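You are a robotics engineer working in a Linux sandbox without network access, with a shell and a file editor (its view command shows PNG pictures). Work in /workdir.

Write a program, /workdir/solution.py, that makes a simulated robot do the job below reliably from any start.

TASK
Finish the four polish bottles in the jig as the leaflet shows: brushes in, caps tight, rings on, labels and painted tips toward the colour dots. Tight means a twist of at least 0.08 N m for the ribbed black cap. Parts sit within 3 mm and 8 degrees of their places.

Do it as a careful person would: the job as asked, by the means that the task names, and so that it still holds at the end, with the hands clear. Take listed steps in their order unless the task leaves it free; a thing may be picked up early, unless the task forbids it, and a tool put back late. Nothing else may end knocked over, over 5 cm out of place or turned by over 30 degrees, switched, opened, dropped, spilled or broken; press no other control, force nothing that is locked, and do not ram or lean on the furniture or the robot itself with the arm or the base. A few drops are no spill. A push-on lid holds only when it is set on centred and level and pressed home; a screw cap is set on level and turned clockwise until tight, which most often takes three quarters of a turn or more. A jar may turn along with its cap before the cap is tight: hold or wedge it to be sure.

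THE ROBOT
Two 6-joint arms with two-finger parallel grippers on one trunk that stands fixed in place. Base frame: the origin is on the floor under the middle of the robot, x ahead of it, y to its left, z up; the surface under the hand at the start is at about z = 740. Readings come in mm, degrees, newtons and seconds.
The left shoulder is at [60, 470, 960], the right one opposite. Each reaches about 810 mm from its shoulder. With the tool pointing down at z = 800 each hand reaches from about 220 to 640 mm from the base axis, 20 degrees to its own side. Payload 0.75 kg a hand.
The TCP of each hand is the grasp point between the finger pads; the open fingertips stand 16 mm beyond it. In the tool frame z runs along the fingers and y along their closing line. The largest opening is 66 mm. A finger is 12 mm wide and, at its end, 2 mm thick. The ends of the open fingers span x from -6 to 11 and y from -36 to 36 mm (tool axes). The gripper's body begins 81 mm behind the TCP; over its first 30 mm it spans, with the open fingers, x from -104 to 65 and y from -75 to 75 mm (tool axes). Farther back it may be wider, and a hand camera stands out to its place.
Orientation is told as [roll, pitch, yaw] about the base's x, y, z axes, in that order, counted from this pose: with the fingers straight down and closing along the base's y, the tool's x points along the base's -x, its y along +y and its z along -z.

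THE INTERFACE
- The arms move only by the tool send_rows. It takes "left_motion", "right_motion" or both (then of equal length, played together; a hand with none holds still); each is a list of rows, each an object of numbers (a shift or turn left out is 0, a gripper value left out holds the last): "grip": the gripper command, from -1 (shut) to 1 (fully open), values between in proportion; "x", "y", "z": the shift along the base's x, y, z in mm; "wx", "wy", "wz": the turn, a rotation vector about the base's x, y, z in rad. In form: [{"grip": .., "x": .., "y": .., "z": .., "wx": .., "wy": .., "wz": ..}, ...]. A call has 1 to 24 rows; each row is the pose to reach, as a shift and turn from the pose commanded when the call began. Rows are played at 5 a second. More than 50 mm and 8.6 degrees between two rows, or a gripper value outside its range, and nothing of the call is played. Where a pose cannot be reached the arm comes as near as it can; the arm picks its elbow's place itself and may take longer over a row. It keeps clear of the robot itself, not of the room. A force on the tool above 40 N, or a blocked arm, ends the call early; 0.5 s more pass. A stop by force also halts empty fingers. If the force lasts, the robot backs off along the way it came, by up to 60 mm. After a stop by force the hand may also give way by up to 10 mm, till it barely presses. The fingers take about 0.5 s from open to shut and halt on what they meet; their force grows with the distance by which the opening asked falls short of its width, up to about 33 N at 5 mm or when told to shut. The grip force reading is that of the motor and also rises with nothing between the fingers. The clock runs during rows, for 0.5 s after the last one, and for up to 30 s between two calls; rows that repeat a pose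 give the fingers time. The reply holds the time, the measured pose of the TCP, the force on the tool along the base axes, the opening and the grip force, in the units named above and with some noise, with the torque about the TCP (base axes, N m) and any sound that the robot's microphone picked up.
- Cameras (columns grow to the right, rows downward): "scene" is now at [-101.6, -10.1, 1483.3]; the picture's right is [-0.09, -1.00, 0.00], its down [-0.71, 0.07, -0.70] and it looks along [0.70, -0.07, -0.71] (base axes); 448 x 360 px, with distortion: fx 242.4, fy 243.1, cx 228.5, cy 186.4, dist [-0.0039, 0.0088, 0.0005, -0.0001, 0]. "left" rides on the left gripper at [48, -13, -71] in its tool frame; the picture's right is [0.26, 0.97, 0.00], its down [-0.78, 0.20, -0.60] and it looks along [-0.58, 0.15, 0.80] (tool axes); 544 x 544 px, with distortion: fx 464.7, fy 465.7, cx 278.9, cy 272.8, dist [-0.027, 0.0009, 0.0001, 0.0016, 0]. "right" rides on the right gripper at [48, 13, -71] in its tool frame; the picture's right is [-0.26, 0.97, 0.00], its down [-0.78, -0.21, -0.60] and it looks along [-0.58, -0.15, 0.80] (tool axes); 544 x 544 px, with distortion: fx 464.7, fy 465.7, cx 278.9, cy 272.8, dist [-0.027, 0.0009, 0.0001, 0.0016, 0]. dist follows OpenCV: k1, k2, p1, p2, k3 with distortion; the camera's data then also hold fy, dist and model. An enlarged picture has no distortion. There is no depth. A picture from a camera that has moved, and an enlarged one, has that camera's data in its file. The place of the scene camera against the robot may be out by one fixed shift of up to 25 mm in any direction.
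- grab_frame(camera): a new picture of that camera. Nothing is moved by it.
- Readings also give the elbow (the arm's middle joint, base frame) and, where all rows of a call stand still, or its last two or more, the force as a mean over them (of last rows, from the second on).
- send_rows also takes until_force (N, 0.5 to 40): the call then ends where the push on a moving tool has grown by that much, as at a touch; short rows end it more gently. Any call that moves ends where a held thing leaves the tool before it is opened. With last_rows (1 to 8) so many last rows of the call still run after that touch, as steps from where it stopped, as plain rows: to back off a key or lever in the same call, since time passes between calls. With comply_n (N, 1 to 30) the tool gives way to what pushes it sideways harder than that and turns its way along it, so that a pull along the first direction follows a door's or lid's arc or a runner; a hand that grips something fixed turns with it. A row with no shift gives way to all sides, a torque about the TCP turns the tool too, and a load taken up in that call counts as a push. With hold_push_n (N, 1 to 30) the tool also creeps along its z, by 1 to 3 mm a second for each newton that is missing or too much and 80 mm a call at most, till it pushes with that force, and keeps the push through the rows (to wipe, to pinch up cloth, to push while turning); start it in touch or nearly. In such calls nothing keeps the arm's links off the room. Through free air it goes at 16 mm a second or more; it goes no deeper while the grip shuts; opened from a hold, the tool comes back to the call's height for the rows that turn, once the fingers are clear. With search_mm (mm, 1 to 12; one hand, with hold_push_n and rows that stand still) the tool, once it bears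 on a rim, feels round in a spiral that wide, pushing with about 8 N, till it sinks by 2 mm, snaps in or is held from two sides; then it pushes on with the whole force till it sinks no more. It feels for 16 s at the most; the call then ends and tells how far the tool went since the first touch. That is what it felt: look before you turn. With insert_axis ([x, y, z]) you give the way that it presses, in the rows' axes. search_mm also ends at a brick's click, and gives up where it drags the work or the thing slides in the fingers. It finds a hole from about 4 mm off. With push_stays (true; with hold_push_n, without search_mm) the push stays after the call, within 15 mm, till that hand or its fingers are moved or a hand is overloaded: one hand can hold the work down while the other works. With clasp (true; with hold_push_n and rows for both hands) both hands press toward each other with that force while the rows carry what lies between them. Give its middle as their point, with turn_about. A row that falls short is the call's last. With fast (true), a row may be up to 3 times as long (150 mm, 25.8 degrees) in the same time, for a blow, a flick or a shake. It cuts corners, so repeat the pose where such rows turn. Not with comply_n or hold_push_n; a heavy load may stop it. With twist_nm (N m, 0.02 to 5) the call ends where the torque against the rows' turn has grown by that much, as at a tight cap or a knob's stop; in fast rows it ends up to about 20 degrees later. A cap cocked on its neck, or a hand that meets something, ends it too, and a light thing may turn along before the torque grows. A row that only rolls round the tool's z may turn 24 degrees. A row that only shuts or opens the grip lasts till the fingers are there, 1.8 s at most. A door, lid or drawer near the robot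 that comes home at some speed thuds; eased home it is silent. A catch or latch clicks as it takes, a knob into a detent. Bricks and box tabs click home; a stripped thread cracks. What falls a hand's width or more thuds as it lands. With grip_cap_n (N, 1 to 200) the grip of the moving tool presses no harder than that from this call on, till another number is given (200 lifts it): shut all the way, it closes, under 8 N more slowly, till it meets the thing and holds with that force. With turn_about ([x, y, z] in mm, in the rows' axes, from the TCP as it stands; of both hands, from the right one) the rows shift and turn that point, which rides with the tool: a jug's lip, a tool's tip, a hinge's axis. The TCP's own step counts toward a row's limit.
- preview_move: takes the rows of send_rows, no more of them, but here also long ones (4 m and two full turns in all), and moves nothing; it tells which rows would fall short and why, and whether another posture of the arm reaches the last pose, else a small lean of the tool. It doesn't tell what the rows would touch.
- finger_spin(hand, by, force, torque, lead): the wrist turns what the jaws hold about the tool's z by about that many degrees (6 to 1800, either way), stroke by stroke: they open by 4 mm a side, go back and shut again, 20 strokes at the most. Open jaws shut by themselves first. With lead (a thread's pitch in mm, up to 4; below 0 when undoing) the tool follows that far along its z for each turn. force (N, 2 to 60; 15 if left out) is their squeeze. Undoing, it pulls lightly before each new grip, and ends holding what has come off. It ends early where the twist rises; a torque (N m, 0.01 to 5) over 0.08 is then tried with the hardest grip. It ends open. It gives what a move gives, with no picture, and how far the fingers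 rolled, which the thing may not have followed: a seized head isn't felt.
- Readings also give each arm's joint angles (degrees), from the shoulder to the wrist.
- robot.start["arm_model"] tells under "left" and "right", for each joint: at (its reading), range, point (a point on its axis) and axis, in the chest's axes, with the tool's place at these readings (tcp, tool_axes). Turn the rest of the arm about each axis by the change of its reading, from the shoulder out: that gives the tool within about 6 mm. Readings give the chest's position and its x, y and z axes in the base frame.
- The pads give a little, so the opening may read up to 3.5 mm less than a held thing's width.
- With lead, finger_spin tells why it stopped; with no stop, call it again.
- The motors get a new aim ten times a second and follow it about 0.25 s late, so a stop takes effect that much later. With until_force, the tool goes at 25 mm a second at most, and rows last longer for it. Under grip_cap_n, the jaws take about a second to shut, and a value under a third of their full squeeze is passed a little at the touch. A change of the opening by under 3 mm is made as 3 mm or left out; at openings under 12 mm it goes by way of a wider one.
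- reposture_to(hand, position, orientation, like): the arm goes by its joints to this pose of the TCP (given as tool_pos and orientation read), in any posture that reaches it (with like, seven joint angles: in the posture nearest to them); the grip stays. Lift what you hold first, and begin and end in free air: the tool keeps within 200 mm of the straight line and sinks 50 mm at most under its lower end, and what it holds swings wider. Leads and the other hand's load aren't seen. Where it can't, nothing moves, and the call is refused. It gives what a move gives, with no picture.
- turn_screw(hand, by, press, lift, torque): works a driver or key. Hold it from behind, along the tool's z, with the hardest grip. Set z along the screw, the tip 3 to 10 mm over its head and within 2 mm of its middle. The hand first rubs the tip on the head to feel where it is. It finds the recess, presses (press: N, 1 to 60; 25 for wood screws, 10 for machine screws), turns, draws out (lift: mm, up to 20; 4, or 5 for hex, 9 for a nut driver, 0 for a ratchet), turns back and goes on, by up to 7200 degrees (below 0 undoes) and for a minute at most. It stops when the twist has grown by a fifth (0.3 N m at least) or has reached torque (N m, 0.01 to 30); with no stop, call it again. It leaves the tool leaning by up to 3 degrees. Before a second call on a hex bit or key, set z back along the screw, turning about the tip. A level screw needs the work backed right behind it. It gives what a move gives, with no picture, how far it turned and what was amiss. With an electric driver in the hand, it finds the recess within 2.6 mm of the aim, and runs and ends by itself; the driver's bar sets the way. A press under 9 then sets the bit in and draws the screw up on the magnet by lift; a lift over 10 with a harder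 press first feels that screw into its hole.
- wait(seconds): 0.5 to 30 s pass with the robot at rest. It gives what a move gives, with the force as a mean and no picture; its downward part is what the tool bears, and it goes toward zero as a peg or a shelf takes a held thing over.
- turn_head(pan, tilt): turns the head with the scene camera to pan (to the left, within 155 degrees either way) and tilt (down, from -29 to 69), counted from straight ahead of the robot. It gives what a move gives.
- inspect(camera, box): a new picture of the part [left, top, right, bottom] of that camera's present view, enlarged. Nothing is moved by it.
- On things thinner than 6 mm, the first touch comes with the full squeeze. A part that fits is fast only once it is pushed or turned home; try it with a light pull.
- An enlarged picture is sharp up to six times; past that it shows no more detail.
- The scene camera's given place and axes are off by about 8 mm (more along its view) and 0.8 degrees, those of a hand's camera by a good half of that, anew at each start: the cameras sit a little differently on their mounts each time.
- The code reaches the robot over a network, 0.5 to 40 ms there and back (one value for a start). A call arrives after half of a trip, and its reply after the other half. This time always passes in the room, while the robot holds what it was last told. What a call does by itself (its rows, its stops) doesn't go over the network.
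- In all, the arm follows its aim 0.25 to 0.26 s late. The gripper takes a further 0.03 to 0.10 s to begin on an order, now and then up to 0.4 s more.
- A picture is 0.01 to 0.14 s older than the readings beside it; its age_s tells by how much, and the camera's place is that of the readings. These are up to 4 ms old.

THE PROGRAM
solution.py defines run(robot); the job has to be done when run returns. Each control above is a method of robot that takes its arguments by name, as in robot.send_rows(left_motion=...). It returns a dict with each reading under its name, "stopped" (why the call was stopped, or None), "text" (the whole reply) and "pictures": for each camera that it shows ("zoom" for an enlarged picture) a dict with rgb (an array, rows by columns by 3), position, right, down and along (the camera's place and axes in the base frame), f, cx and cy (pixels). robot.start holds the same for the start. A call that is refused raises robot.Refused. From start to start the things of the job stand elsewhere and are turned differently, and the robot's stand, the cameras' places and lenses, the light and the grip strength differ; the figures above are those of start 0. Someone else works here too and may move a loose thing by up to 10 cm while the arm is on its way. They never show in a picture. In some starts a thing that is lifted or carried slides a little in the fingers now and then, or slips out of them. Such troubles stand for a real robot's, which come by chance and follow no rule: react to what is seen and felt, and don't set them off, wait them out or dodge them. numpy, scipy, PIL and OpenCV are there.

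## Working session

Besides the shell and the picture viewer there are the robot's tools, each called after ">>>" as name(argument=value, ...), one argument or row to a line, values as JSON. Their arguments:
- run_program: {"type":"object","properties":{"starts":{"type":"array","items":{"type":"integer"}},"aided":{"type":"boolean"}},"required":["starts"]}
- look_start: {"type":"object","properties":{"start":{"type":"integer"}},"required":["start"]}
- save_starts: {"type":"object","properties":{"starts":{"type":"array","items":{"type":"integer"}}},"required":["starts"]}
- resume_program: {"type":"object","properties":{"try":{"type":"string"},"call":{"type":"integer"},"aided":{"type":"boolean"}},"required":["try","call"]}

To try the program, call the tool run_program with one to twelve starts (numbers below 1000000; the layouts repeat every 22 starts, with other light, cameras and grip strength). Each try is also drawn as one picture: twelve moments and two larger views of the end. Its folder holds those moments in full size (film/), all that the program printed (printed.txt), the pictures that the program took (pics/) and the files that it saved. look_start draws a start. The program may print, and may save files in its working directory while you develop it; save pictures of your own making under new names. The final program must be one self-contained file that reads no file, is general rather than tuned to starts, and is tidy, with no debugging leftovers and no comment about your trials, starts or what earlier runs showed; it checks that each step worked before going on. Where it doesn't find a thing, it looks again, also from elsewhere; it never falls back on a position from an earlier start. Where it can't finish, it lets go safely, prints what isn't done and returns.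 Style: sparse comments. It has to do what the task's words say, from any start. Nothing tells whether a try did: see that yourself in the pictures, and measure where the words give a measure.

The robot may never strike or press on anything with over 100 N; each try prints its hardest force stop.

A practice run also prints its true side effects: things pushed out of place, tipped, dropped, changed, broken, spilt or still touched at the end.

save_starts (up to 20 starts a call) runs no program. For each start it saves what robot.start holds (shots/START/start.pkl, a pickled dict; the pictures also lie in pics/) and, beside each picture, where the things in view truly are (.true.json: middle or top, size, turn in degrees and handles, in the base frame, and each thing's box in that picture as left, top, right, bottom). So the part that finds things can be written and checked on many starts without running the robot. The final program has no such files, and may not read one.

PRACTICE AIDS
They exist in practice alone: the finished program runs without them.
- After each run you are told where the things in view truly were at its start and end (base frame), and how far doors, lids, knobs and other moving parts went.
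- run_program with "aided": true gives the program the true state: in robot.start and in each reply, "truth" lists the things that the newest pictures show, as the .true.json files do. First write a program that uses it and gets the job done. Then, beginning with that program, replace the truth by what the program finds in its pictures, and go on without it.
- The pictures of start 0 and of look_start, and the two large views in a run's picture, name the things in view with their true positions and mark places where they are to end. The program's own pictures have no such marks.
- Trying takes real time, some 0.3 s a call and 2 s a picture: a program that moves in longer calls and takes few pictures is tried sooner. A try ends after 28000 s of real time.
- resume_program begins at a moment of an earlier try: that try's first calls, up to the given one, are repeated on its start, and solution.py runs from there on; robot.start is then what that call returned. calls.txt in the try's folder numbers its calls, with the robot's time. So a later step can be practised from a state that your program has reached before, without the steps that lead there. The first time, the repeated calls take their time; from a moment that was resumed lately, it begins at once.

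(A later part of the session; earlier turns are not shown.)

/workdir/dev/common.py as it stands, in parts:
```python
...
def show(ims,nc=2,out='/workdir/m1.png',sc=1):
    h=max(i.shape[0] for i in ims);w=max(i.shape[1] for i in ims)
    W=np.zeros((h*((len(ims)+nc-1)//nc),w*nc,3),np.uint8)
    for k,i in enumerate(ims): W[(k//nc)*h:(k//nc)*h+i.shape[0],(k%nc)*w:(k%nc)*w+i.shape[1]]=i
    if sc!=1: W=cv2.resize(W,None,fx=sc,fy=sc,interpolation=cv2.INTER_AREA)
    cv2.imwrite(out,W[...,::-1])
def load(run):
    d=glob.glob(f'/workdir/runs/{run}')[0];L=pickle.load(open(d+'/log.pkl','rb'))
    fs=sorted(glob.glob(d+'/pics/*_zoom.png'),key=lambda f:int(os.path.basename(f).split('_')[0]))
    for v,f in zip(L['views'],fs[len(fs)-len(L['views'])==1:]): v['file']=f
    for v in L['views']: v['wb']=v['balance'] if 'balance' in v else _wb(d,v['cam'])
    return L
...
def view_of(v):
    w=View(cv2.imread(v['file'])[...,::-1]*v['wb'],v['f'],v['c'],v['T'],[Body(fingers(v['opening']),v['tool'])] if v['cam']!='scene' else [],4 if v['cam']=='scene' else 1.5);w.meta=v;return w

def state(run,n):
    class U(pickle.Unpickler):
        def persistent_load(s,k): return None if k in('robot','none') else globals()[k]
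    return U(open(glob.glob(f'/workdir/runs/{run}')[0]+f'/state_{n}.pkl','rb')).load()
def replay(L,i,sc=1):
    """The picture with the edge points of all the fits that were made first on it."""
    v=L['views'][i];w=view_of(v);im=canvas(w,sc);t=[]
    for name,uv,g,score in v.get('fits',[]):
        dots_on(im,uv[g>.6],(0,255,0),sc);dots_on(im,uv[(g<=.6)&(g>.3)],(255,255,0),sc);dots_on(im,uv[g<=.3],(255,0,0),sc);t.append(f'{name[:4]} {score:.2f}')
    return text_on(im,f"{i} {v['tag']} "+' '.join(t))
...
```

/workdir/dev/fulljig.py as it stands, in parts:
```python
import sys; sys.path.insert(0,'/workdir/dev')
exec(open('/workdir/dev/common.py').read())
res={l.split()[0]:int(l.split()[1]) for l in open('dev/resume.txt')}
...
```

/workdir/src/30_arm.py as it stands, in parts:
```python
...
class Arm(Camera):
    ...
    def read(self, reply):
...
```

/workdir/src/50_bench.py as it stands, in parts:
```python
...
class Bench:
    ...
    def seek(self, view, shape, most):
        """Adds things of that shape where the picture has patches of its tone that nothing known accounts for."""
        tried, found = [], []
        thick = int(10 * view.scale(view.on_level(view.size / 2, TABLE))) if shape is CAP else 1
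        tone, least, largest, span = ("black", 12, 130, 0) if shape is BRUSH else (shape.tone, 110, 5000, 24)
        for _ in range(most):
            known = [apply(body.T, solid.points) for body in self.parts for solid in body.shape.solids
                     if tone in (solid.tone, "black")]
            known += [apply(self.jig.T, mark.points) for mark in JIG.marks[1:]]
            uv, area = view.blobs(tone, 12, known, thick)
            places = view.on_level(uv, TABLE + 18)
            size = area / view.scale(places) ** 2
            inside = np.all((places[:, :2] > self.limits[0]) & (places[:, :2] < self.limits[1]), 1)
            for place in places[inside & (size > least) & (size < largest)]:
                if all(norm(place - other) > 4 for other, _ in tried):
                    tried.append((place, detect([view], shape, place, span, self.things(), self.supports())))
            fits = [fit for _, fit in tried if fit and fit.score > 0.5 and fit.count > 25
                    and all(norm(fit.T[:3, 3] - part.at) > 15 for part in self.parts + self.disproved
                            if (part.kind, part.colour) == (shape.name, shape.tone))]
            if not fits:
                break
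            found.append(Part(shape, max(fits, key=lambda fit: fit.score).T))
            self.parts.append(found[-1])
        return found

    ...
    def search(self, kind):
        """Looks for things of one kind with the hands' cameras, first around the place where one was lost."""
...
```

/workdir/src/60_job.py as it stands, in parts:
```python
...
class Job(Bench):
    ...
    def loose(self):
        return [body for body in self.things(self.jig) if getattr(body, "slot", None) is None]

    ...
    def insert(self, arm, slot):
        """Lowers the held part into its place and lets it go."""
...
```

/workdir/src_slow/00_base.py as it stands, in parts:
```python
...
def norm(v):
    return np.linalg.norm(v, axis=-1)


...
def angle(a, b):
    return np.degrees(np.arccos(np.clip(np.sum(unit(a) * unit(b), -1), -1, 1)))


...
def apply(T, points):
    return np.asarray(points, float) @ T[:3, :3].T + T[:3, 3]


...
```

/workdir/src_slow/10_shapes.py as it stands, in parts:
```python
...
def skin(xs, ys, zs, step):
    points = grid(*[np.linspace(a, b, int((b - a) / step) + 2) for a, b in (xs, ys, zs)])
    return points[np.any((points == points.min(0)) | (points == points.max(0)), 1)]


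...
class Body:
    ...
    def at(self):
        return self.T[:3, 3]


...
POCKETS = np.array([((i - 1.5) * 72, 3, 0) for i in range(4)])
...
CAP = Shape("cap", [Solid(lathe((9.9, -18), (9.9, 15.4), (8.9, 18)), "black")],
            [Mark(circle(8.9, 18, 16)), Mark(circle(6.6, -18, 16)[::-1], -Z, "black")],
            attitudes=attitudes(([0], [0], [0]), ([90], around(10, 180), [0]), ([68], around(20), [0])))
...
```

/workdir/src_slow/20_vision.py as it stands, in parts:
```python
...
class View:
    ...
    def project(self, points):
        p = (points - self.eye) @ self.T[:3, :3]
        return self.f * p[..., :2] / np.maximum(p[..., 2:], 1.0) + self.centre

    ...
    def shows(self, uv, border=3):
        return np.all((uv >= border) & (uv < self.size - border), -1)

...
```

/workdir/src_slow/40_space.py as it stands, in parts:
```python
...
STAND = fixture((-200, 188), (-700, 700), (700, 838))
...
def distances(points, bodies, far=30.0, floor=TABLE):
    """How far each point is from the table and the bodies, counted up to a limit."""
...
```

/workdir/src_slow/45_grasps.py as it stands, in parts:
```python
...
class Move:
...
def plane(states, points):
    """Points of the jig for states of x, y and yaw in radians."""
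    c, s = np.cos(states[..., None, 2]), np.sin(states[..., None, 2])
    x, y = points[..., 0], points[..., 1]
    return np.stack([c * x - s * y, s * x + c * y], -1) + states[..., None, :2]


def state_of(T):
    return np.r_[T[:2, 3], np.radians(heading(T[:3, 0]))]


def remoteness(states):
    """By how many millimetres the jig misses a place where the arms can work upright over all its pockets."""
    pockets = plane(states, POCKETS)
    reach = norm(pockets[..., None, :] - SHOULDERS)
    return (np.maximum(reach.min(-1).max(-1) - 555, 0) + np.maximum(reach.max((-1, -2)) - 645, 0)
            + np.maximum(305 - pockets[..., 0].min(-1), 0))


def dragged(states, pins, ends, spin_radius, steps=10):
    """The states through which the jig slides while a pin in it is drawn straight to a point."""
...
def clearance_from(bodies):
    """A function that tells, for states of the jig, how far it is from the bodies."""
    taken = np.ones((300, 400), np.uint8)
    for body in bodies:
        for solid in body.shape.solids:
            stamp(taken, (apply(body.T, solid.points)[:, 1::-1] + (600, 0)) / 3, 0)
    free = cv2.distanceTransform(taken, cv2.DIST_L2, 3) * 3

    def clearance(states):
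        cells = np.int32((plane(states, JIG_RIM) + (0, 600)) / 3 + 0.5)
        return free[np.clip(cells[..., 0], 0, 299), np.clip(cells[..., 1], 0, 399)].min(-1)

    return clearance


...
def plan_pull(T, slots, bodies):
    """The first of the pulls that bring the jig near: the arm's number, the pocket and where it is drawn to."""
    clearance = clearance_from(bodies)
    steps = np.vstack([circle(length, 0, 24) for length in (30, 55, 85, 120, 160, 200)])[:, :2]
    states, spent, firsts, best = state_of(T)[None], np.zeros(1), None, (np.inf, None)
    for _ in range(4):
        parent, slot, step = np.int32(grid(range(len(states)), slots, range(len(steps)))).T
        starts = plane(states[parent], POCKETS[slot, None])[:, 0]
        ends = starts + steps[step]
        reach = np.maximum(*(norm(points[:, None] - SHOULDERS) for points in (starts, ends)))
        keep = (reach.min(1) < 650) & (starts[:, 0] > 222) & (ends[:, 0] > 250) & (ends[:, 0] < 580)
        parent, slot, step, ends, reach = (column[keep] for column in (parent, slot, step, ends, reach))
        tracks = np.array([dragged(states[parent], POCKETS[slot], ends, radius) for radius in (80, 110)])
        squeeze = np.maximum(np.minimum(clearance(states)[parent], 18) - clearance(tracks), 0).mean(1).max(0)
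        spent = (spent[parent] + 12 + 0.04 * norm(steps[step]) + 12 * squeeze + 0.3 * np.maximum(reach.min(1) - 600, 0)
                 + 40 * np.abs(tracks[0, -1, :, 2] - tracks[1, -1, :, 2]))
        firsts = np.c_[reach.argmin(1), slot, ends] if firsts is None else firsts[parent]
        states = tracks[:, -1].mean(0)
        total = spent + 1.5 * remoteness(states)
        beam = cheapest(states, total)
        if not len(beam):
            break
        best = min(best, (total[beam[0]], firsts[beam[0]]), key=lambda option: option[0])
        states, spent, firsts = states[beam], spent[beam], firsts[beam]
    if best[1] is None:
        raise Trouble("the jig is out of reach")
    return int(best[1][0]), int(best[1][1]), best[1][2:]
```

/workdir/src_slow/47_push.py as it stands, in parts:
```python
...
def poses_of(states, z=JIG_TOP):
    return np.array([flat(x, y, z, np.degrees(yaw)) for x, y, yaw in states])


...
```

View /workdir/m1.png

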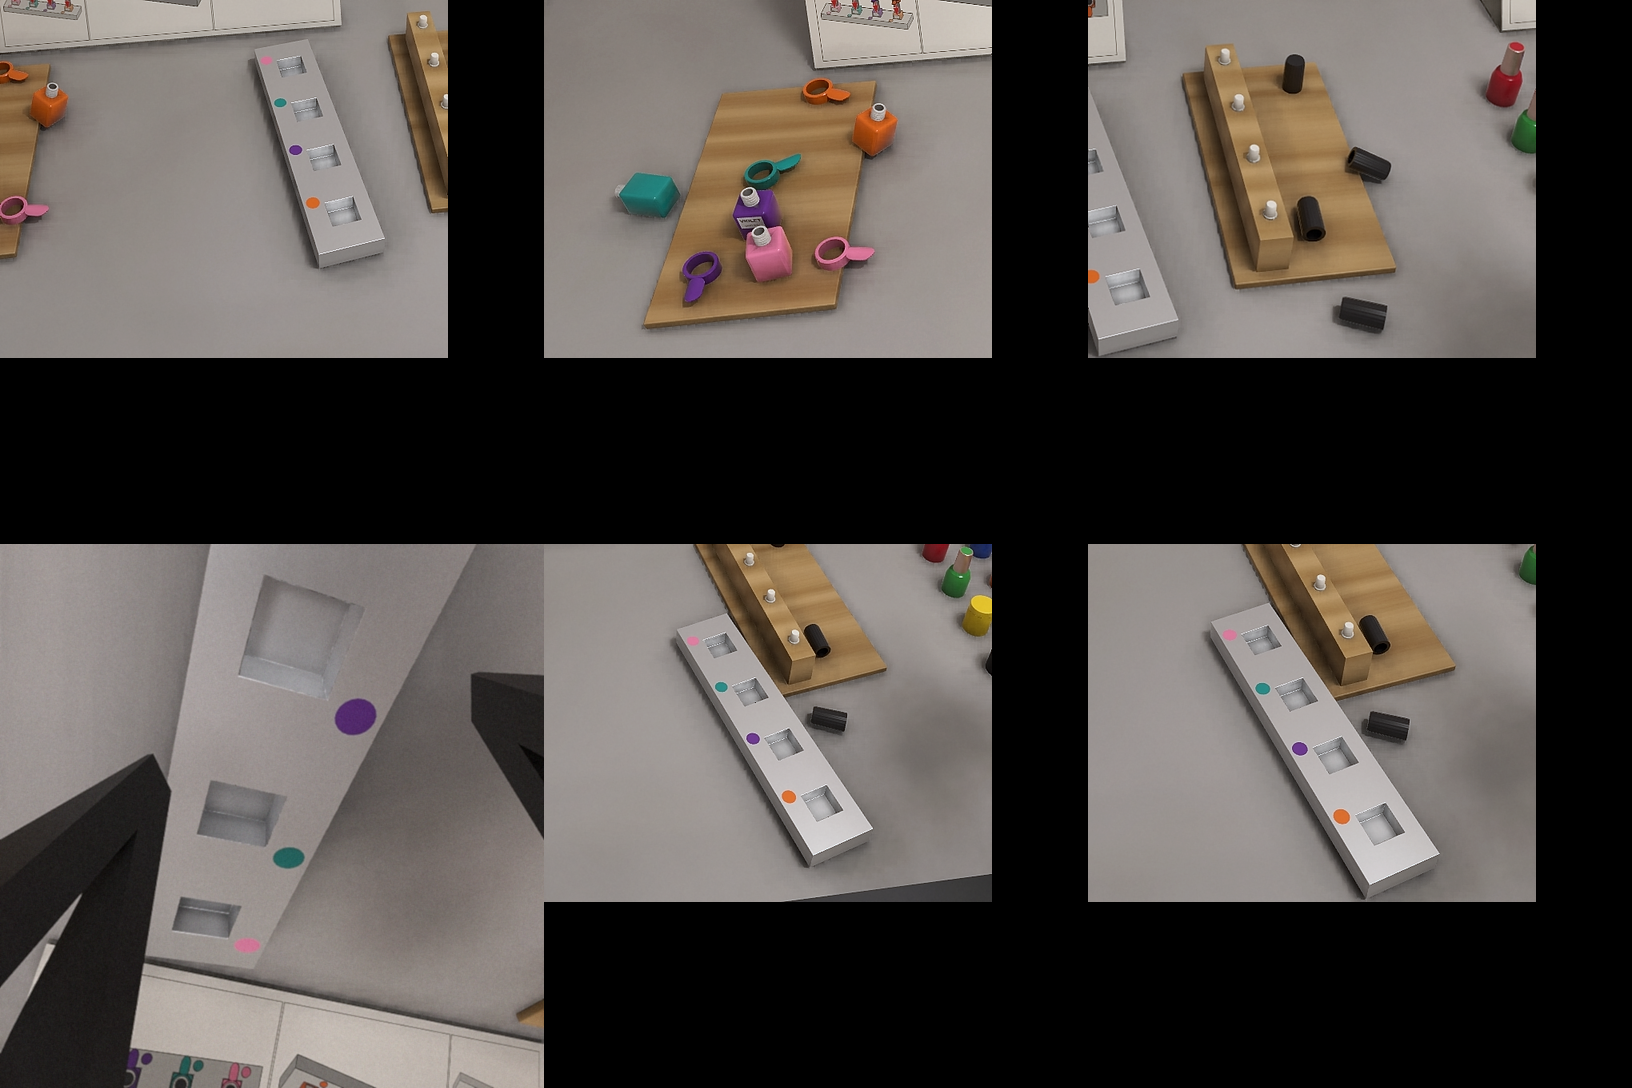

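```bash
cd /workdir && grep -n "^def detect" -A62 src/25_find.py | head -130; cat > /tmp/pp.py <<'EOF'
exec(open('/workdir/dev/common.py').read())
B=state('066_start2204',34)
L=load('066_start2204')
for i in (15,16): print([(n,round(s,2),uv.mean(0).round()) for n,uv,g,s in L['views'][i].get('fits',[]) if n=='cap'])
B.parts=[p for p in B.parts if p.kind!='cap']
w=view_of(L['views'][16])
d=detect
def det(*a,**k):
    f=d(*a,**k); print('detect',a[2].round(),f and (round(f.score,2),f.count,f.T[:3,3].round(),round(angle(f.T[:3,2],Z)))); return f
detect=det
print([p.at.round() for p in B.seek(w,CAP,4)])
show([replay(L,16,2),replay(L,15,2)],2)
EOF
python3 /tmp/pp.py
```

```text
64:def detect_racked(views, at, span, board):
65-    """The best fit of a brush that hangs in the rack near a point."""
66-    def fit_at(start, views):
67-        rack = Body(board.shape, shifted(board.T, start - at))
68-        return Fit(views, BRUSH, pose(start), spread(5, 5, 1.5, 0.7, 0.7, 1), [rack], 3.5)
69-
70-    steps = np.linspace(-span, span, span // 3 + 1)
71-    best = max((fit_at(at + d, views[:1]) for d in grid(steps, steps, [0])), key=lambda fit: fit.score)
72-    return fit_at(best.T[:3, 3], views)
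73-
74-
75-def floor_at(point, supports):
76-    for body in supports:
77-        solid = body.shape.solids[0]
78-        if solid.distance(np.r_[apply(inv(body.T), point)[:2], solid.centre[2]]) < 0:
79-            return body.at[2]
80-    return TABLE
81-
82-
83:def detect_fallen(views, at, span, others, supports, last):
84-    """The best fit of a brush that lies near a point with its bristles on a dark speck, or None."""
85-    view, fits = views[0], []
86-    for speck in view.blobs("black", 6)[0]:
87-        for floor in {TABLE} | {body.at[2] for body in supports}:
88-            tip = view.on_level(speck, floor + 2.4)
89-            if norm((tip - at)[:2]) < span + 22 and floor_at(tip, supports) == floor:
90-                fits += [Fit([view], BRUSH, pose(tip - R @ BRISTLES, R), spread(2, 2, 1, 4, 4, 4), others, 2.5)
91-                         for R in BRUSH.attitudes]
92-    starts = [fit.T for fit in sorted(fits, key=lambda fit: -fit.score)[:2]]
93-    starts += [shifted(T, d) for T in last for d in grid((-4, 0, 4), (-4, 0, 4), [0])]
94-    fits = [Fit(views, BRUSH, T, spread(4, 4, 2, 6, 6, 6), others, 2.5) for T in starts]
95-    for fit in fits:
96-        bristles = apply(fit.T, BRISTLES + np.outer(range(-3, 4), Z))
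97-        dark = max(sample(seen.tone("black"), seen.project(bristles)[None]).mean() for seen in views)
98-        fit.score = (fit.score + 0.08) * ramp(dark, 0.1, 0.5) * ramp(fit.count, 45, 75)
99-    return max(fits, key=lambda fit: fit.score, default=None)
100-
101-
102-def levelled(shape, T, within=10):
103-    """The pose made exactly upright or lying if it nearly is, else None."""
104-    R = T[:3, :3]
105-    axes = {"bottle": (X, -X, Y, -Y, Z), "ring": (Z, -Z), "cap": (Z, -Z, unit(R[2] * (1, 1, 0)))}.get(shape.name, ())
106-    for axis in axes:
107-        tilt = angle(R @ axis, Z)
108-        if tilt < within and norm(axis) > 0:
109-            return pose(T[:3, 3], turn(unit(np.cross(R @ axis, Z)) * tilt) @ R)
110-    return None
111-
112-
113-def grounded(shape, T, eye, floor):
114-    """The pose slid along the line of sight till the thing touches that level."""
115-    ray = T[:3, 3] - eye
116-    return shifted(T, ray / ray[2] * (floor - apply(T, shape.points)[:, 2].min()))
117-
118-
119-def at_rest(views, shape, T, others, supports, reach):
120-    """Fits of a thing that lies level or leans on something, marked down as far as they are unlikely."""
121-    def nearest(fit):
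122-        filled = apply(fit.T, shape.surface)
123-        return min([solid.distance(apply(inv(body.T), filled)).min()
124-                    for body in supports for solid in body.shape.solids], default=9.0)
125-
126-    level, eye = levelled(shape, T), views[0].eye
127-    fits = []
128-    if level is not None:
129-        for floor in {TABLE} | {body.at[2] for body in supports}:
130-            guess = grounded(shape, level, eye, floor)
131-            if any(floor_at(guess[:3, 3] + d, supports) == floor for d in circle(4, 0, 4)):
132-                fits.append(Fit(views, shape, guess, spread(6, 6, 1, 0.4, 0.4, 10), others, reach + 1))
133-    if level is None or angle(level[:3, 2], T[:3, 2]) > 3:
134-        fit = Fit(views, shape, grounded(shape, T, eye, TABLE), spread(8, 8, 3, 10, 10, 12), others, reach)
135-        fit = Fit(views, shape, grounded(shape, fit.T, eye, TABLE), spread(6, 6, 1.5, 8, 8, 8), others, 1.5, fit.T)
136-        fit.score -= 0.03 + 0.07 * ramp(nearest(fit), 2, 5)
137-        fits.append(fit)
138-    for fit in fits:
139-        fit.score -= 0.2 * ramp(-nearest(fit), 2.5, 6) + 0.05 * (shape.name == "ring" and fit.T[2, 2] < 0.5)
140-    return fits
141-
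142-
143-def proposals(view, shape, at, span, others, count):
144-    """Poses near a point in which the shape covers the most of its tone."""
145-    half = int(shape.radius * 1.15 + 2)
--
198:def detect(views, shape, at, span, others, supports, last=()):
199-    """The best fit of a thing that rests near a point or in one of its last poses, or None."""
200-    if shape is BRUSH:
201-        return detect_fallen(views, at, span, others, supports, last)
202-    fits = []
203-    for view in views[:2]:
204-        for T in proposals(view, shape, at, span, others, 5 if shape.name == "bottle" else 3):
205-            tries = at_rest([view], shape, T, others, supports, 3.5)
206-            fits += sorted(tries, key=lambda fit: -fit.score)[:2]
207-    starts = []
208-    for fit in sorted(fits, key=lambda fit: -fit.score):
209-        if fit.score > 0.2 and len(starts) < 6 and all(differ(shape, fit.T, T) for T in starts):
210-            starts.append(fit.T)
211-    if shape.name == "cap":
212-        starts = starts[:3] + [T @ pose(Z * along) for T in starts[:1] for along in (-5, 5)]
213-        starts += [turned_over(T) for T in starts]
214-    fits = [fit for T in starts + list(last) for fit in at_rest(views, shape, T, others, supports, 3.0)]
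215-    seats = [body.T @ pose(seat) for body in supports if body.shape is JIG for seat in BOTTLE_SEATS]
216-    for seat in seats:
217-        away = norm((seat[:3, 3] - at)[:2]) - span
218-        if shape.name == "bottle" and away < 10:
219-            fits.append(Fit(views, shape, seat, spread(4, 4, 2, 1, 1, 3), others, 5))
220-        if shape.name == "ring" and away < 40:
221-            seated = [seat @ flat(0, 0, SEATS["ring"], spin) for spin in around(12)]
222-            fits.append(max((Fit(views, shape, T, spread(3, 3, 3, 3, 3, 12), others) for T in seated),
223-                            key=lambda fit: fit.evidence))
224-    return max(fits, key=lambda fit: fit.score, default=None)
225-
226-
227-def patch_values(view, image, T, points, facing, others):
228-    """The picture's values at those points of a face that show, and how squarely it is seen."""
229-    points = apply(T, points)
230-    uv = view.project(points)
231-    shown = view.shows(uv) & ~hidden(view.eye, points, view.screens + others, grow=1.0)
232-    weight = ramp(unit(view.eye - points.mean(0)) @ T[:3, :3] @ facing, 0.2, 0.45) * ramp(shown.mean(), 0.2, 0.5)
233-    return (np.median(sample(image, uv[None, shown])), weight) if weight else (0.0, 0.0)
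234-
235-
236-def quarter(T, count):
237-    return T @ pose(R=turn(Z * 90 * count))
238-
239-
240-def label_signs(view, T, colour, others):
241-    """For each side of a bottle: above 0 where the label shows, below 0 where there is none."""
242-    def values(image, heights):
243-        points = grid(range(-8, 9, 2), [-14], heights)
244-        return np.array([patch_values(view, image, quarter(T, k), points, -Y, others) for k in range(4)]).T
[]
[('cap', np.float64(0.95), array([206.,  69.], dtype=float32)), ('cap', np.float64(0.81), array([277., 162.], dtype=float32)), ('cap', np.float64(0.81), array([223., 222.], dtype=float32)), ('cap', np.float64(0.61), array([274., 318.], dtype=float32)), ('cap', np.float64(0.73), array([  8., 337.], dtype=float32))]
detect [ 679. -289.  758.] (np.float64(0.95), 101, array([ 672., -286.,  766.]), 0)
detect [ 544. -327.  758.] (np.float64(0.81), 90, array([ 552., -330.,  754.]), 110)
detect [ 488. -255.  758.] (np.float64(0.81), 87, array([ 491., -258.,  758.]), 90)
detect [ 385. -273.  758.] (np.float64(0.61), 75, array([ 389., -275.,  750.]), 90)
detect [390. -54. 758.] (np.float64(0.73), 27, array([385., -48., 758.]), 0)
[array([ 672., -286.,  766.]), array([ 491., -258.,  758.]), array([ 552., -330.,  754.]), array([385., -48., 758.])]
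```

View /workdir/m1.png

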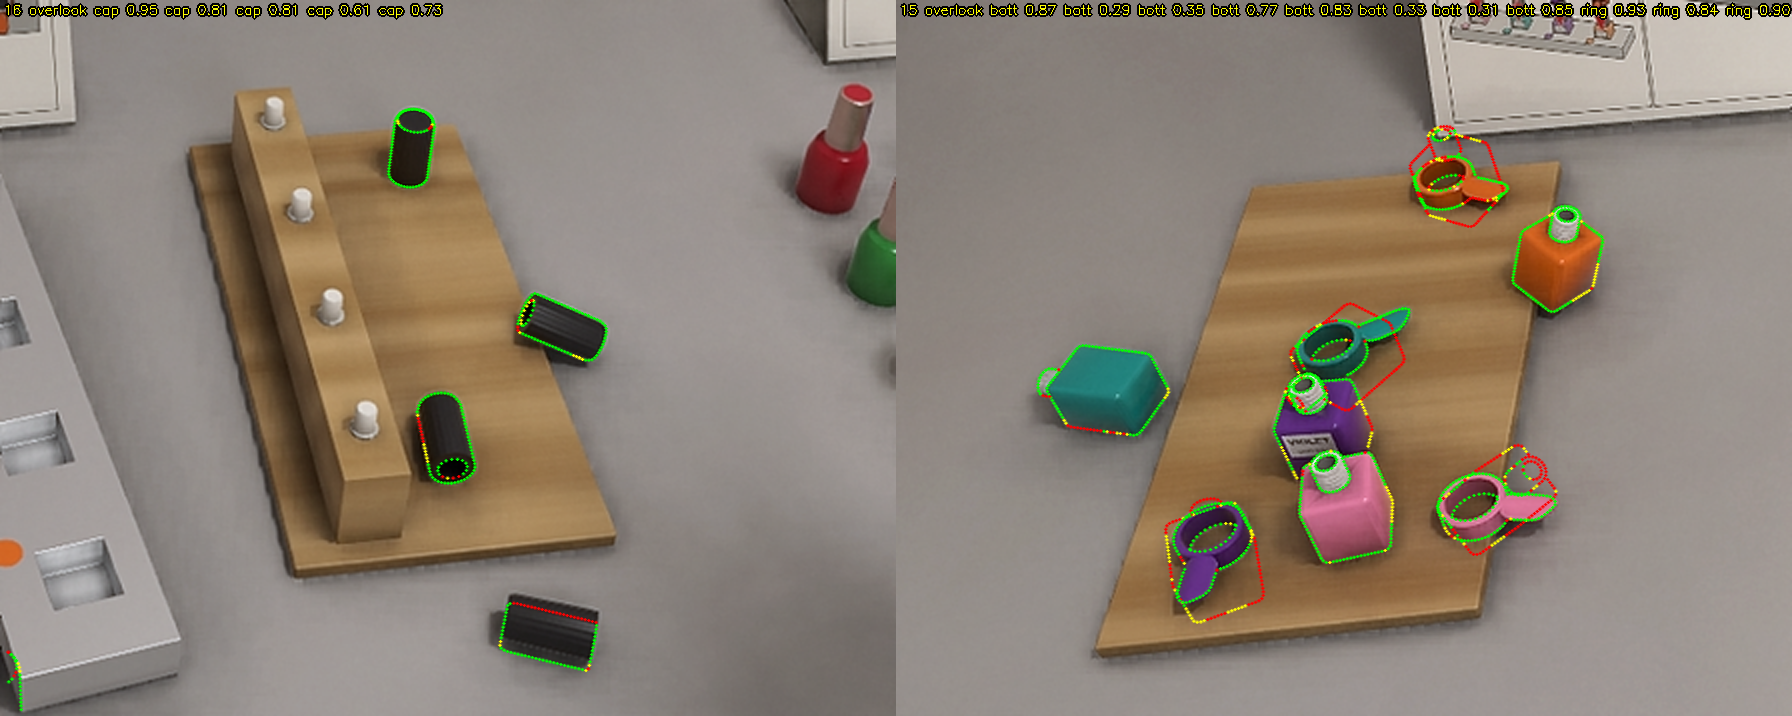

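```bash
cd /workdir && grep -n "def shows" -A6 src/20_vision.py; grep -n "evidence" src/20_vision.py; grep -n "def stamp" -A6 src/*.py; cat dev/pulls.py; grep -h "is not where it was seen" runs/06[16]*/log.txt | sed 's/.*TROUBLE//' | sort | uniq -c
```

```text
52:    def shows(self, uv, border=3):
53-        return np.all((uv >= border) & (uv < self.size - border), -1)
54-
55-    def tone(self, name):
56-        """For each pixel, how well it matches a tone, from 0 to 1."""
57-        if not self.tones:
58-            self.smooth = cv2.GaussianBlur(self.image, (0, 0), 0.8)
230:    def evidence(self):
src/20_vision.py:77:def stamp(canvas, uv, value):
src/20_vision.py-78-    cv2.fillConvexPoly(canvas, np.int32(np.round(cv2.convexHull(np.float32(uv)) * 8)), value, shift=3)
src/20_vision.py-79-
src/20_vision.py-80-
src/20_vision.py-81-def tone_match(name, hue, sat, value):
src/20_vision.py-82-    def band(middle, width):
src/20_vision.py-83-        return ramp(np.abs(wrap(hue - middle)), width + 4, width - 4)
exec(open('/workdir/dev/common.py').read())
rows=[]
for d in sorted(glob.glob('/workdir/runs/04[78]_*')+glob.glob('/workdir/runs/051*')):
    L=pickle.load(open(d+'/log.pkl','rb'))
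    for n,k,r in L['moves']:
        a='left' if 'left_motion' in k else 'right'
        if n<200 and r[a+'_opening']<3 and r[a+'_tool_pos'][2]<785 and norm(np.array([k[a+'_motion'][c] for c in 'xy']))>12:
            rows.append([*r[a+'_tool_pos'],*r[a+'_contact_force'],norm(np.array(r[a+'_contact_force']))])
rows=np.array(rows); print(len(rows))
print('z',np.percentile(rows[:,2],[0,5,50,95,100])); print('F',np.percentile(rows[:,6],[50,90,99,100]))
print(rows[np.argsort(-rows[:,6])[:10]])
      1  advance ['bottle', 0] the bottle is not where it was seen
      2  advance ['brush', 0] the brush is not where it was seen
      2  advance ['cap', 0] the cap is not where it was seen
      2  advance ['cap', 1] the cap is not where it was seen
      7  advance ['cap', 3] the cap is not where it was seen
      1  secure [] the cap is not where it was seen
```

```bash
cd /workdir && cat > dev/simpull.py <<'EOF'
import sys,re; sys.path.insert(0,'/workdir/dev')
exec(open('/workdir/dev/common.py').read())
part,parts=map(int,sys.argv[1:3])
runs=[d for d in sorted(glob.glob('runs/0[56][0-9]_*')+glob.glob('runs/04[5-9]_*')) if os.path.exists(d+'/log.txt')]
RIM=skin((-150,150),(-33,33),(0,1),4)[:,:2]
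for d in runs[part::parts]:
    m=re.search(r'\[(\d+) .*== prepare',open(d+'/log.txt').read())
    if not m: continue
    try: B=state(os.path.basename(d),int(m[1]))
    except Exception as e: continue
    bodies=B.loose()+[STAND]; s=int(d.split('start')[1]); out=f'{os.path.basename(d)} L{s%22}'
    t0=time.time()
    for rad in (85,105):
        st=state_of(B.jig.T); n=0; least=99
        while remoteness(st)>(20 if n else 30) and n<7:
            _,slot,end=plan_pull(poses_of([st])[0],range(4),bodies); tr=dragged(st[None],POCKETS[[slot]],end[None],rad,20)[:,0]; st=tr[-1]; n+=1
            pts=plane(tr,RIM).reshape(-1,2); least=min(least,distances(np.c_[pts,np.full(len(pts),745.)],bodies,40,-np.inf).min())
        out+=f' | n {n} least {least:.0f} remote {remoteness(st):.0f}'
    print(out,f'{time.time()-t0:.0f}s',flush=True)
EOF
nproc; time (for i in 0 1 2 3; do python3 dev/simpull.py $i 4 > /tmp/sp_old_$i.txt 2>&1 & done; wait); cat /tmp/sp_old_*.txt | sort -k2,2V | awk '{print}' | head -80
```

```text
2
046_start132 L0 | n 2 least 37 remote 6 | n 2 least 36 remote 9 6s
048_start154 L0 | n 2 least 40 remote 6 | n 2 least 39 remote 8 5s
060_start0 L0 | n 2 least 37 remote 7 | n 2 least 37 remote 8 6s
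061_start2112 L0 | n 2 least 40 remote 7 | n 2 least 39 remote 8 6s
046_start133 L1 | n 2 least 29 remote 3 | n 2 least 30 remote 13 6s
048_start155 L1 | n 2 least 30 remote 4 | n 2 least 31 remote 12 6s
066_start2201 L1 | n 2 least 29 remote 4 | n 2 least 31 remote 12 6s
046_start134 L2 | n 2 least 40 remote 6 | n 2 least 40 remote 13 5s
048_start156 L2 | n 2 least 40 remote 6 | n 2 least 40 remote 13 5s
066_start2202 L2 | n 2 least 40 remote 5 | n 2 least 40 remote 13 6s
046_start135 L3 | n 3 least 26 remote 0 | n 2 least 26 remote 13 6s
048_start157 L3 | n 2 least 25 remote 7 | n 2 least 25 remote 13 5s
057_start3 L3 | n 2 least 25 remote 8 | n 2 least 25 remote 12 6s
060_start3 L3 | n 2 least 25 remote 8 | n 2 least 25 remote 12 5s
061_start2115 L3 | n 3 least 26 remote 0 | n 2 least 26 remote 13 7s
048_start158 L4 | n 3 least 37 remote 0 | n 3 least 32 remote 0 8s
066_start2204 L4 | n 2 least -5 remote 11 | n 3 least -5 remote 8 7s
046_start1017 L5 | n 2 least 40 remote 14 | n 2 least 40 remote 6 6s
046_start137 L5 | n 2 least 37 remote 6 | n 2 least 40 remote 13 5s
048_start159 L5 | n 1 least 36 remote 20 | n 1 least 40 remote 18 3s
061_start2117 L5 | n 2 least 37 remote 6 | n 2 least 40 remote 12 6s
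046_start138 L6 | n 3 least 39 remote 4 | n 3 least 32 remote 15 8s
048_start160 L6 | n 2 least 40 remote 5 | n 2 least 40 remote 20 5s
066_start2206 L6 | n 3 least 38 remote 4 | n 3 least 30 remote 14 9s
046_start1019 L7 | n 2 least 40 remote 2 | n 2 least 40 remote 5 5s
047_start139 L7 | n 2 least 40 remote 4 | n 2 least 40 remote 5 5s
066_start2207 L7 | n 2 least 40 remote 3 | n 2 least 40 remote 3 6s
047_start140 L8 | n 2 least 30 remote 0 | n 3 least 26 remote 0 7s
057_start8 L8 | n 2 least 30 remote 0 | n 2 least 26 remote 20 6s
060_start8 L8 | n 2 least 31 remote 0 | n 2 least 27 remote 20 6s
061_start2120 L8 | n 2 least 32 remote 0 | n 3 least 28 remote 1 7s
047_start141 L9 | n 3 least 17 remote 7 | n 3 least 16 remote 6 8s
066_start2209 L9 | n 3 least 16 remote 0 | n 3 least 14 remote 11 9s
047_start142 L10 | n 2 least 30 remote 0 | n 2 least 30 remote 12 5s
048_start164 L10 | n 2 least 40 remote 7 | n 2 least 40 remote 15 5s
061_start2122 L10 | n 2 least 40 remote 9 | n 2 least 40 remote 0 6s
047_start143 L11 | n 2 least 20 remote 6 | n 2 least 19 remote 13 6s
048_start165 L11 | n 2 least 19 remote 6 | n 2 least 18 remote 13 5s
066_start2211 L11 | n 2 least 18 remote 4 | n 2 least 18 remote 13 4s
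047_start144 L12 | n 2 least 21 remote 0 | n 2 least 21 remote 14 6s
066_start2212 L12 | n 2 least 23 remote 0 | n 2 least 23 remote 14 5s
047_start145 L13 | n 3 least 18 remote 0 | n 3 least 27 remote 10 9s
060_start13 L13 | n 2 least 31 remote 15 | n 3 least 32 remote 0 7s
061_start2125 L13 | n 2 least 31 remote 16 | n 3 least 32 remote 1 7s
047_start146 L14 | n 2 least 20 remote 0 | n 2 least 20 remote 3 6s
066_start2214 L14 | n 2 least 22 remote 6 | n 2 least 22 remote 6 6s
047_start147 L15 | n 2 least 18 remote 14 | n 2 least 18 remote 3 6s
066_start2215 L15 | n 2 least 17 remote 14 | n 2 least 18 remote 1 5s
047_start148 L16 | n 3 least 40 remote 0 | n 3 least 40 remote 6 9s
051_start2018 L16 | n 3 least 35 remote 1 | n 3 least 32 remote 0 8s
057_start16 L16 | n 3 least 40 remote 0 | n 3 least 40 remote 5 8s
060_start16 L16 | n 3 least 40 remote 1 | n 3 least 40 remote 0 8s
061_start2128 L16 | n 3 least 40 remote 0 | n 3 least 39 remote 0 9s
047_start149 L17 | n 2 least 40 remote 0 | n 2 least 40 remote 8 6s
066_start2217 L17 | n 2 least 40 remote 0 | n 2 least 40 remote 7 3s
047_start150 L18 | n 2 least 24 remote 7 | n 2 least 36 remote 9 6s
057_start18 L18 | n 2 least 24 remote 5 | n 2 least 36 remote 9 6s
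060_start18 L18 | n 2 least 24 remote 4 | n 2 least 35 remote 10 6s
061_start2130 L18 | n 2 least 25 remote 5 | n 2 least 36 remote 10 6s
048_start151 L19 | n 2 least 17 remote 0 | n 2 least 17 remote 0 5s
066_start2219 L19 | n 2 least 17 remote 0 | n 2 least 17 remote 0 3s
048_start152 L20 | n 2 least 18 remote 5 | n 2 least 18 remote 16 5s
048_start153 L21 | n 2 least 26 remote 4 | n 2 least 26 remote 0 5s
real	1m39.065s
user	2m46.607s
sys	0m26.882s
```

```bash
cd /workdir && python3 - <<'EOF'
def edit(p,*pairs):
    s=open(p).read()
    for a,b in pairs:
        assert s.count(a)==1,(s.count(a),a); s=s.replace(a,b)
    open(p,'w').write(s)
edit('src/45_grasps.py',
("""    free = cv2.distanceTransform(taken, cv2.DIST_L2, 3) * 3
""","""    free = 3 * (cv2.distanceTransform(taken, cv2.DIST_L2, 3) - cv2.distanceTransform(1 - taken, cv2.DIST_L2, 3))
"""),
("""        squeeze = np.maximum(np.minimum(clearance(states)[parent], 18) - clearance(tracks), 0).mean(1).max(0)
""","""        wanted = np.minimum(clearance(states)[parent] + np.outer(np.linspace(0, 0.2, 10), norm(steps[step])), 18)
        squeeze = np.maximum(wanted - clearance(tracks), 0).mean(1).max(0)
"""))
edit('src/50_bench.py',
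("""            fits = [fit for _, fit in tried if fit and fit.score > 0.5 and fit.count > 25
""","""            fits = [fit for _, fit in tried if fit and fit.score > 0.5 and fit.count > 25
                    and view.shows(view.project(apply(fit.T, shape.surface))).mean() > 0.7
"""))
EOF
grep -n "def clearance_from" -A14 src/45_grasps.py
time (for i in 0 1; do python3 dev/simpull.py $i 2 > /tmp/sp_new_$i.txt 2>&1 & done; wait); diff <(cat /tmp/sp_old_*.txt | sort -k2,2V | sed 's/ [0-9]*s$//') <(cat /tmp/sp_new_*.txt | sort -k2,2V| sed 's/ [0-9]*s$//'); sed -i '$d' /tmp/pp.py; python3 /tmp/pp.py | tail -2
```

```text
204:def clearance_from(bodies):
205-    """A function that tells, for states of the jig, how far it is from the bodies."""
206-    taken = np.ones((300, 400), np.uint8)
207-    for body in bodies:
208-        for solid in body.shape.solids:
209-            stamp(taken, (apply(body.T, solid.points)[:, 1::-1] + (600, 0)) / 3, 0)
210-    free = 3 * (cv2.distanceTransform(taken, cv2.DIST_L2, 3) - cv2.distanceTransform(1 - taken, cv2.DIST_L2, 3))
211-
212-    def clearance(states):
213-        cells = np.int32((plane(states, JIG_RIM) + (0, 600)) / 3 + 0.5)
214-        return free[np.clip(cells[..., 0], 0, 299), np.clip(cells[..., 1], 0, 399)].min(-1)
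215-
216-    return clearance
217-
218-
17c17
< 066_start2204 L4 | n 2 least -5 remote 11 | n 3 least -5 remote 8
---
> 066_start2204 L4 | n 2 least -5 remote 12 | n 3 least -5 remote 0
45c45
< 047_start146 L14 | n 2 least 20 remote 0 | n 2 least 20 remote 3
---
> 047_start146 L14 | n 2 least 23 remote 6 | n 2 least 23 remote 2
detect [390. -54. 758.] (np.float64(0.73), 27, array([385., -48., 758.]), 0)
[array([ 672., -286.,  766.]), array([ 491., -258.,  758.]), array([ 552., -330.,  754.]), array([ 389., -275.,  750.])]
real	1m39.443s
user	2m47.805s
sys	0m23.414s
```

```bash
cd /workdir && cat > /tmp/pp2.py <<'EOF'
exec(open('/workdir/dev/common.py').read())
RIM=skin((-150,150),(-33,33),(0,1),4)[:,:2]
B=state('066_start2204',34); bodies=B.loose()+[STAND]
for rad in (85,105):
    st=state_of(B.jig.T); n=0
    while remoteness(st)>(20 if n else 30) and n<7:
        _,slot,end=plan_pull(poses_of([st])[0],range(4),bodies); tr=dragged(st[None],POCKETS[[slot]],end[None],rad,20)[:,0]; st=tr[-1]; n+=1
        pts=plane(tr,RIM).reshape(-1,2); print(slot,end,st*(1,1,57.3),distances(np.c_[pts,np.full(len(pts),745.)],B.boards,40,-np.inf).min())
EOF
python3 /tmp/pp2.py; for f in runs/066*/log.txt; do echo "== $f"; grep "TROUBLE\|stopped\|text:\|twirl\|FAILED\|SLID\|AFTER" $f | grep -v "advance \['cap', 3\]" | cut -c1-150; done
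```

```text
3 [ 347.41 -172.99] [ 443.27 -123.13 -154.12] 19.37209306908862
1 [335.55  31.31] [ 322.13   -2.26 -107.02] 26.24953739279131
3 [ 347.41 -172.99] [ 445.08 -126.77 -156.28] 16.385632142278055
1 [337.82  26.39] [ 315.32   -1.89 -123.75] 24.086642115175025
3 [ 305.45 -120.86] [ 337.5   -17.67 -108.86] 40.0
== runs/066_start2201/log.txt
[647 1068s v91] TROUBLE advance ['cap', 1] the cap has moved
[1015 1572s v111] TROUBLE advance ['cap', 1] the cap is not where it was seen
[1367 2093s v148] sight_jig scene FAILED
[1487 2197s v155] sight_jig scene FAILED
[1605 2369s v171] TROUBLE g [] the ring does not sit right
[1611 2379s v174] TROUBLE g [] the ring does not sit right
[1626 2406s v175] twirl 
[1629 2412s v176] TROUBLE advance ['ring', 0] the ring does not sit right
[1645 2438s v179] twirl 
[1662 2466s v181] twirl 
[1780 2619s v197] AFTER ([542.0, 150.0, 752.0], 13.0, 0) [(14.0, 0), (15.0, 0), (9.0, 0), (11.0, 0)] [13.0, 13.0, 13.0, 13.0] astray 39
== runs/066_start2202/log.txt
[162 282s v40] TROUBLE advance ['bottle', 0] the bottle does not go in
[201 344s v45] TROUBLE advance ['bottle', 0] the bottle does not go in
[483 834s v87] sight_load 0.77 n59 [-2.  -0.8  4.4  0.8 -2.3 -0.4] SLID 
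[1323 2004s v128] TROUBLE advance ['ring', 1] the ring does not sit right
[1415 2158s v141] twirl 
[1422 2168s v145] sight_jig scene FAILED
[1474 2222s v152] sight_jig scene FAILED
[1525 2302s v161] TROUBLE g [] the ring does not sit right
[1546 2349s v165] twirl 
[1676 2516s v179] TROUBLE g [] the ring does not sit right
[1697 2561s v182] twirl 
[1702 2570s v184] AFTER ([536.0, 1.0, 752.0], 157.0, 0) [(157.0, 0), (158.0, 0), (154.0, 0), (155.0, 0)] [157.0, 157.0, 157.0, 157.0] astray 36
== runs/066_start2204/log.txt
[110 195s v34] TROUBLE secure [] the cap is not where it was seen
[314 539s v65] TROUBLE advance ['brush', 0] the brush is not where it was seen
[322 555s v69] TROUBLE advance ['brush', 0] the brush is not where it was seen
[486 819s v99] TROUBLE advance ['cap', 0] the cap is not where it was seen
[495 837s v103] TROUBLE advance ['cap', 0] the cap is not where it was seen
[1390 2026s v346] TROUBLE advance ['ring', 0] the ring does not sit right
[1492 2194s v359] twirl 
[1728 2518s v397] AFTER ([533.0, -61.0, 752.0], -168.0, 0) [(-166.0, 0), (-166.0, 0), (-168.0, 0), (-25.0, 0)] [-168.0, -168.0, -168.0, -168.0] astray
== runs/066_start2206/log.txt
[1473 2230s v164] TROUBLE g [] the ring does not sit right
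[1485 2246s v165] twirl 
[1633 2420s v179] TROUBLE g [] the ring does not sit right
[1648 2442s v181] twirl 
[1653 2451s v183] AFTER ([563.0, -47.0, 752.0], -2.0, 0) [(0.0, 0), (0.0, 0), (-2.0, 0), (-3.0, 0)] [-2.0, -2.0, -2.0, -2.0] astray 22
== runs/066_start2207/log.txt
[473 819s v86] sight_load 0.91 n61 [-7.  -0.1  8.7  0.5 -3.3  0.4] SLID 
[1137 1702s v112] sight_load 0.80 n120 [ 0.8  0.1  0.4 -4.3  3.5  5.7] SLID 
[1341 2031s v134] sight_jig scene FAILED
[1424 2108s v141] sight_jig scene FAILED
[1569 2342s v167] TROUBLE g [] the ring does not sit right
[1595 2394s v171] twirl 
[1655 2480s v180] AFTER ([545.0, -28.0, 752.0], 163.0, 0) [(162.0, 0), (162.0, 0), (162.0, 0), (162.0, 0)] [163.0, 163.0, 163.0, 163.0] astray 26
== runs/066_start2209/log.txt
[199 377s v50] TROUBLE advance ['bottle', 2] the bottle has moved
[219 421s v56] sight_load 0.66 n70 [ 3.7  0.2 -2.2 -0.1 10.5  0.9] SLID 
[1389 2071s v156] TROUBLE g [] the ring does not sit right
[1410 2111s v160] twirl 
[1601 2382s v186] TROUBLE g [] the ring does not sit right
[1623 2430s v190] twirl 
[1628 2440s v192] AFTER ([545.0, -13.0, 752.0], -132.0, 0) [(-131.0, 0), (-130.0, 0), (-135.0, 0), (-135.0, 0)] [-132.0, -132.0, -132.0, -132.0] astra
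== runs/066_start2211/log.txt
[267 497s v56] sight_load 0.77 n101 [-1.5 -0.2 11.2 -0.4 45.2  2. ] SLID 
[1379 2117s v138] sight_jig scene FAILED
[1459 2192s v145] sight_jig scene FAILED
[1473 2225s v150] TROUBLE g [] the ring does not sit right
[1487 2251s v151] twirl 
[1613 2472s v174] AFTER ([549.0, 78.0, 752.0], 144.0, 0) [(144.0, 0), (144.0, 0), (147.0, 0), (147.0, 0)] [145.0, 145.0, 144.0, 145.0] astray 21
== runs/066_start2212/log.txt
[1424 2155s v135] sight_jig scene FAILED
[1649 2409s v157] TROUBLE g [] the ring does not sit right
[1675 2458s v162] twirl 
[1828 2691s v185] AFTER ([560.0, 14.0, 752.0], 88.0, 0) [(87.0, 0), (84.0, 0), (87.0, 0), (86.0, 0)] [88.0, 88.0, 88.0, 88.0] astray 34
== runs/066_start2214/log.txt
[106 214s v32] TROUBLE advance ['bottle', 0] the fingers missed the bottle
[116 235s v36] TROUBLE advance ['bottle', 0] the bottle is not where it was seen
[195 385s v49] sight_load 0.81 n108 [ 1.7 -0.3 -2.4 -2.9 -8.7  2.5] SLID 
[664 1113s v97] TROUBLE advance ['cap', 1] the cap is not where it was seen
[1208 1861s v130] TROUBLE advance ['ring', 0] the ring does not sit right
[1375 2142s v149] twirl 
[1382 2151s v153] sight_jig scene FAILED
[1457 2223s v160] sight_jig scene FAILED
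[1513 2319s v170] TROUBLE g [] the ring does not sit right
[1534 2362s v173] twirl 
[1538 2374s v174] TROUBLE advance ['ring', 1] the ring does not sit right
[1556 2406s v177] twirl 
[1671 2582s v193] AFTER ([526.0, 10.0, 752.0], 98.0, 0) [(98.0, 0), (100.0, 0), (95.0, 0), (97.0, 0)] [98.0, 98.0, 98.0, 98.0] astray 39
== runs/066_start2215/log.txt
[194 370s v50] sight_load 0.84 n122 [10.6  0.1  8.1 -0.2 18.4 -0.2] SLID 
[513 944s v95] TROUBLE advance ['cap', 0] the cap has moved
[1294 2048s v138] TROUBLE advance ['ring', 2] the ring does not sit right
[1344 2125s v146] twirl 
[1351 2135s v150] sight_jig scene FAILED
[1535 2378s v174] TROUBLE g [] the ring does not sit right
[1540 2391s v176] TROUBLE advance ['ring', 2] the ring has moved
[1565 2443s v181] twirl 
[1605 2519s v190] AFTER ([527.0, 75.0, 752.0], 45.0, 0) [(43.0, 0), (46.0, 0), (45.0, 0), (47.0, 0)] [45.0, 45.0, 45.0, 45.0] astray 22
== runs/066_start2217/log.txt
[163 293s v41] sight_load 0.67 n110 [-0.3  0.1  6.2  0.1  0.4 -0.2] SLID 
[618 992s v87] sight_load 0.80 n45 [-4.7  0.  -1.4 -0.3 -2.   1.9] SLID 
[1136 1674s v108] TROUBLE advance ['ring', 0] the ring does not sit right
[1156 1718s v114] sight_load 0.84 n43 [ 1.1  0.1 -2.2 -0.3  9.1  0.4] SLID 
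[1300 1943s v128] twirl 
[1307 1953s v132] sight_jig scene FAILED
[1396 2034s v139] sight_jig scene FAILED
[1400 2041s v141] TROUBLE g [] the ring does not sit right
[1423 2090s v145] twirl 
[1582 2360s v175] AFTER ([559.0, 19.0, 752.0], 143.0, 0) [(141.0, 0), (145.0, 0), (144.0, 0), (140.0, 0)] [143.0, 143.0, 143.0, 143.0] astray 21
== runs/066_start2219/log.txt
[1394 2141s v137] sight_jig scene FAILED
[1426 2181s v144] sight_jig scene FAILED
[1463 2241s v152] sight_jig scene FAILED
[1505 2286s v156] sight_jig scene FAILED
[1552 2355s v164] sight_jig scene FAILED
[1695 2562s v184] AFTER ([529.0, 11.0, 752.0], 67.0, 0) [(67.0, 0), (66.0, 0), (68.0, 0), (70.0, 0)] [67.0, 67.0, 67.0, 67.0] astray 34
```

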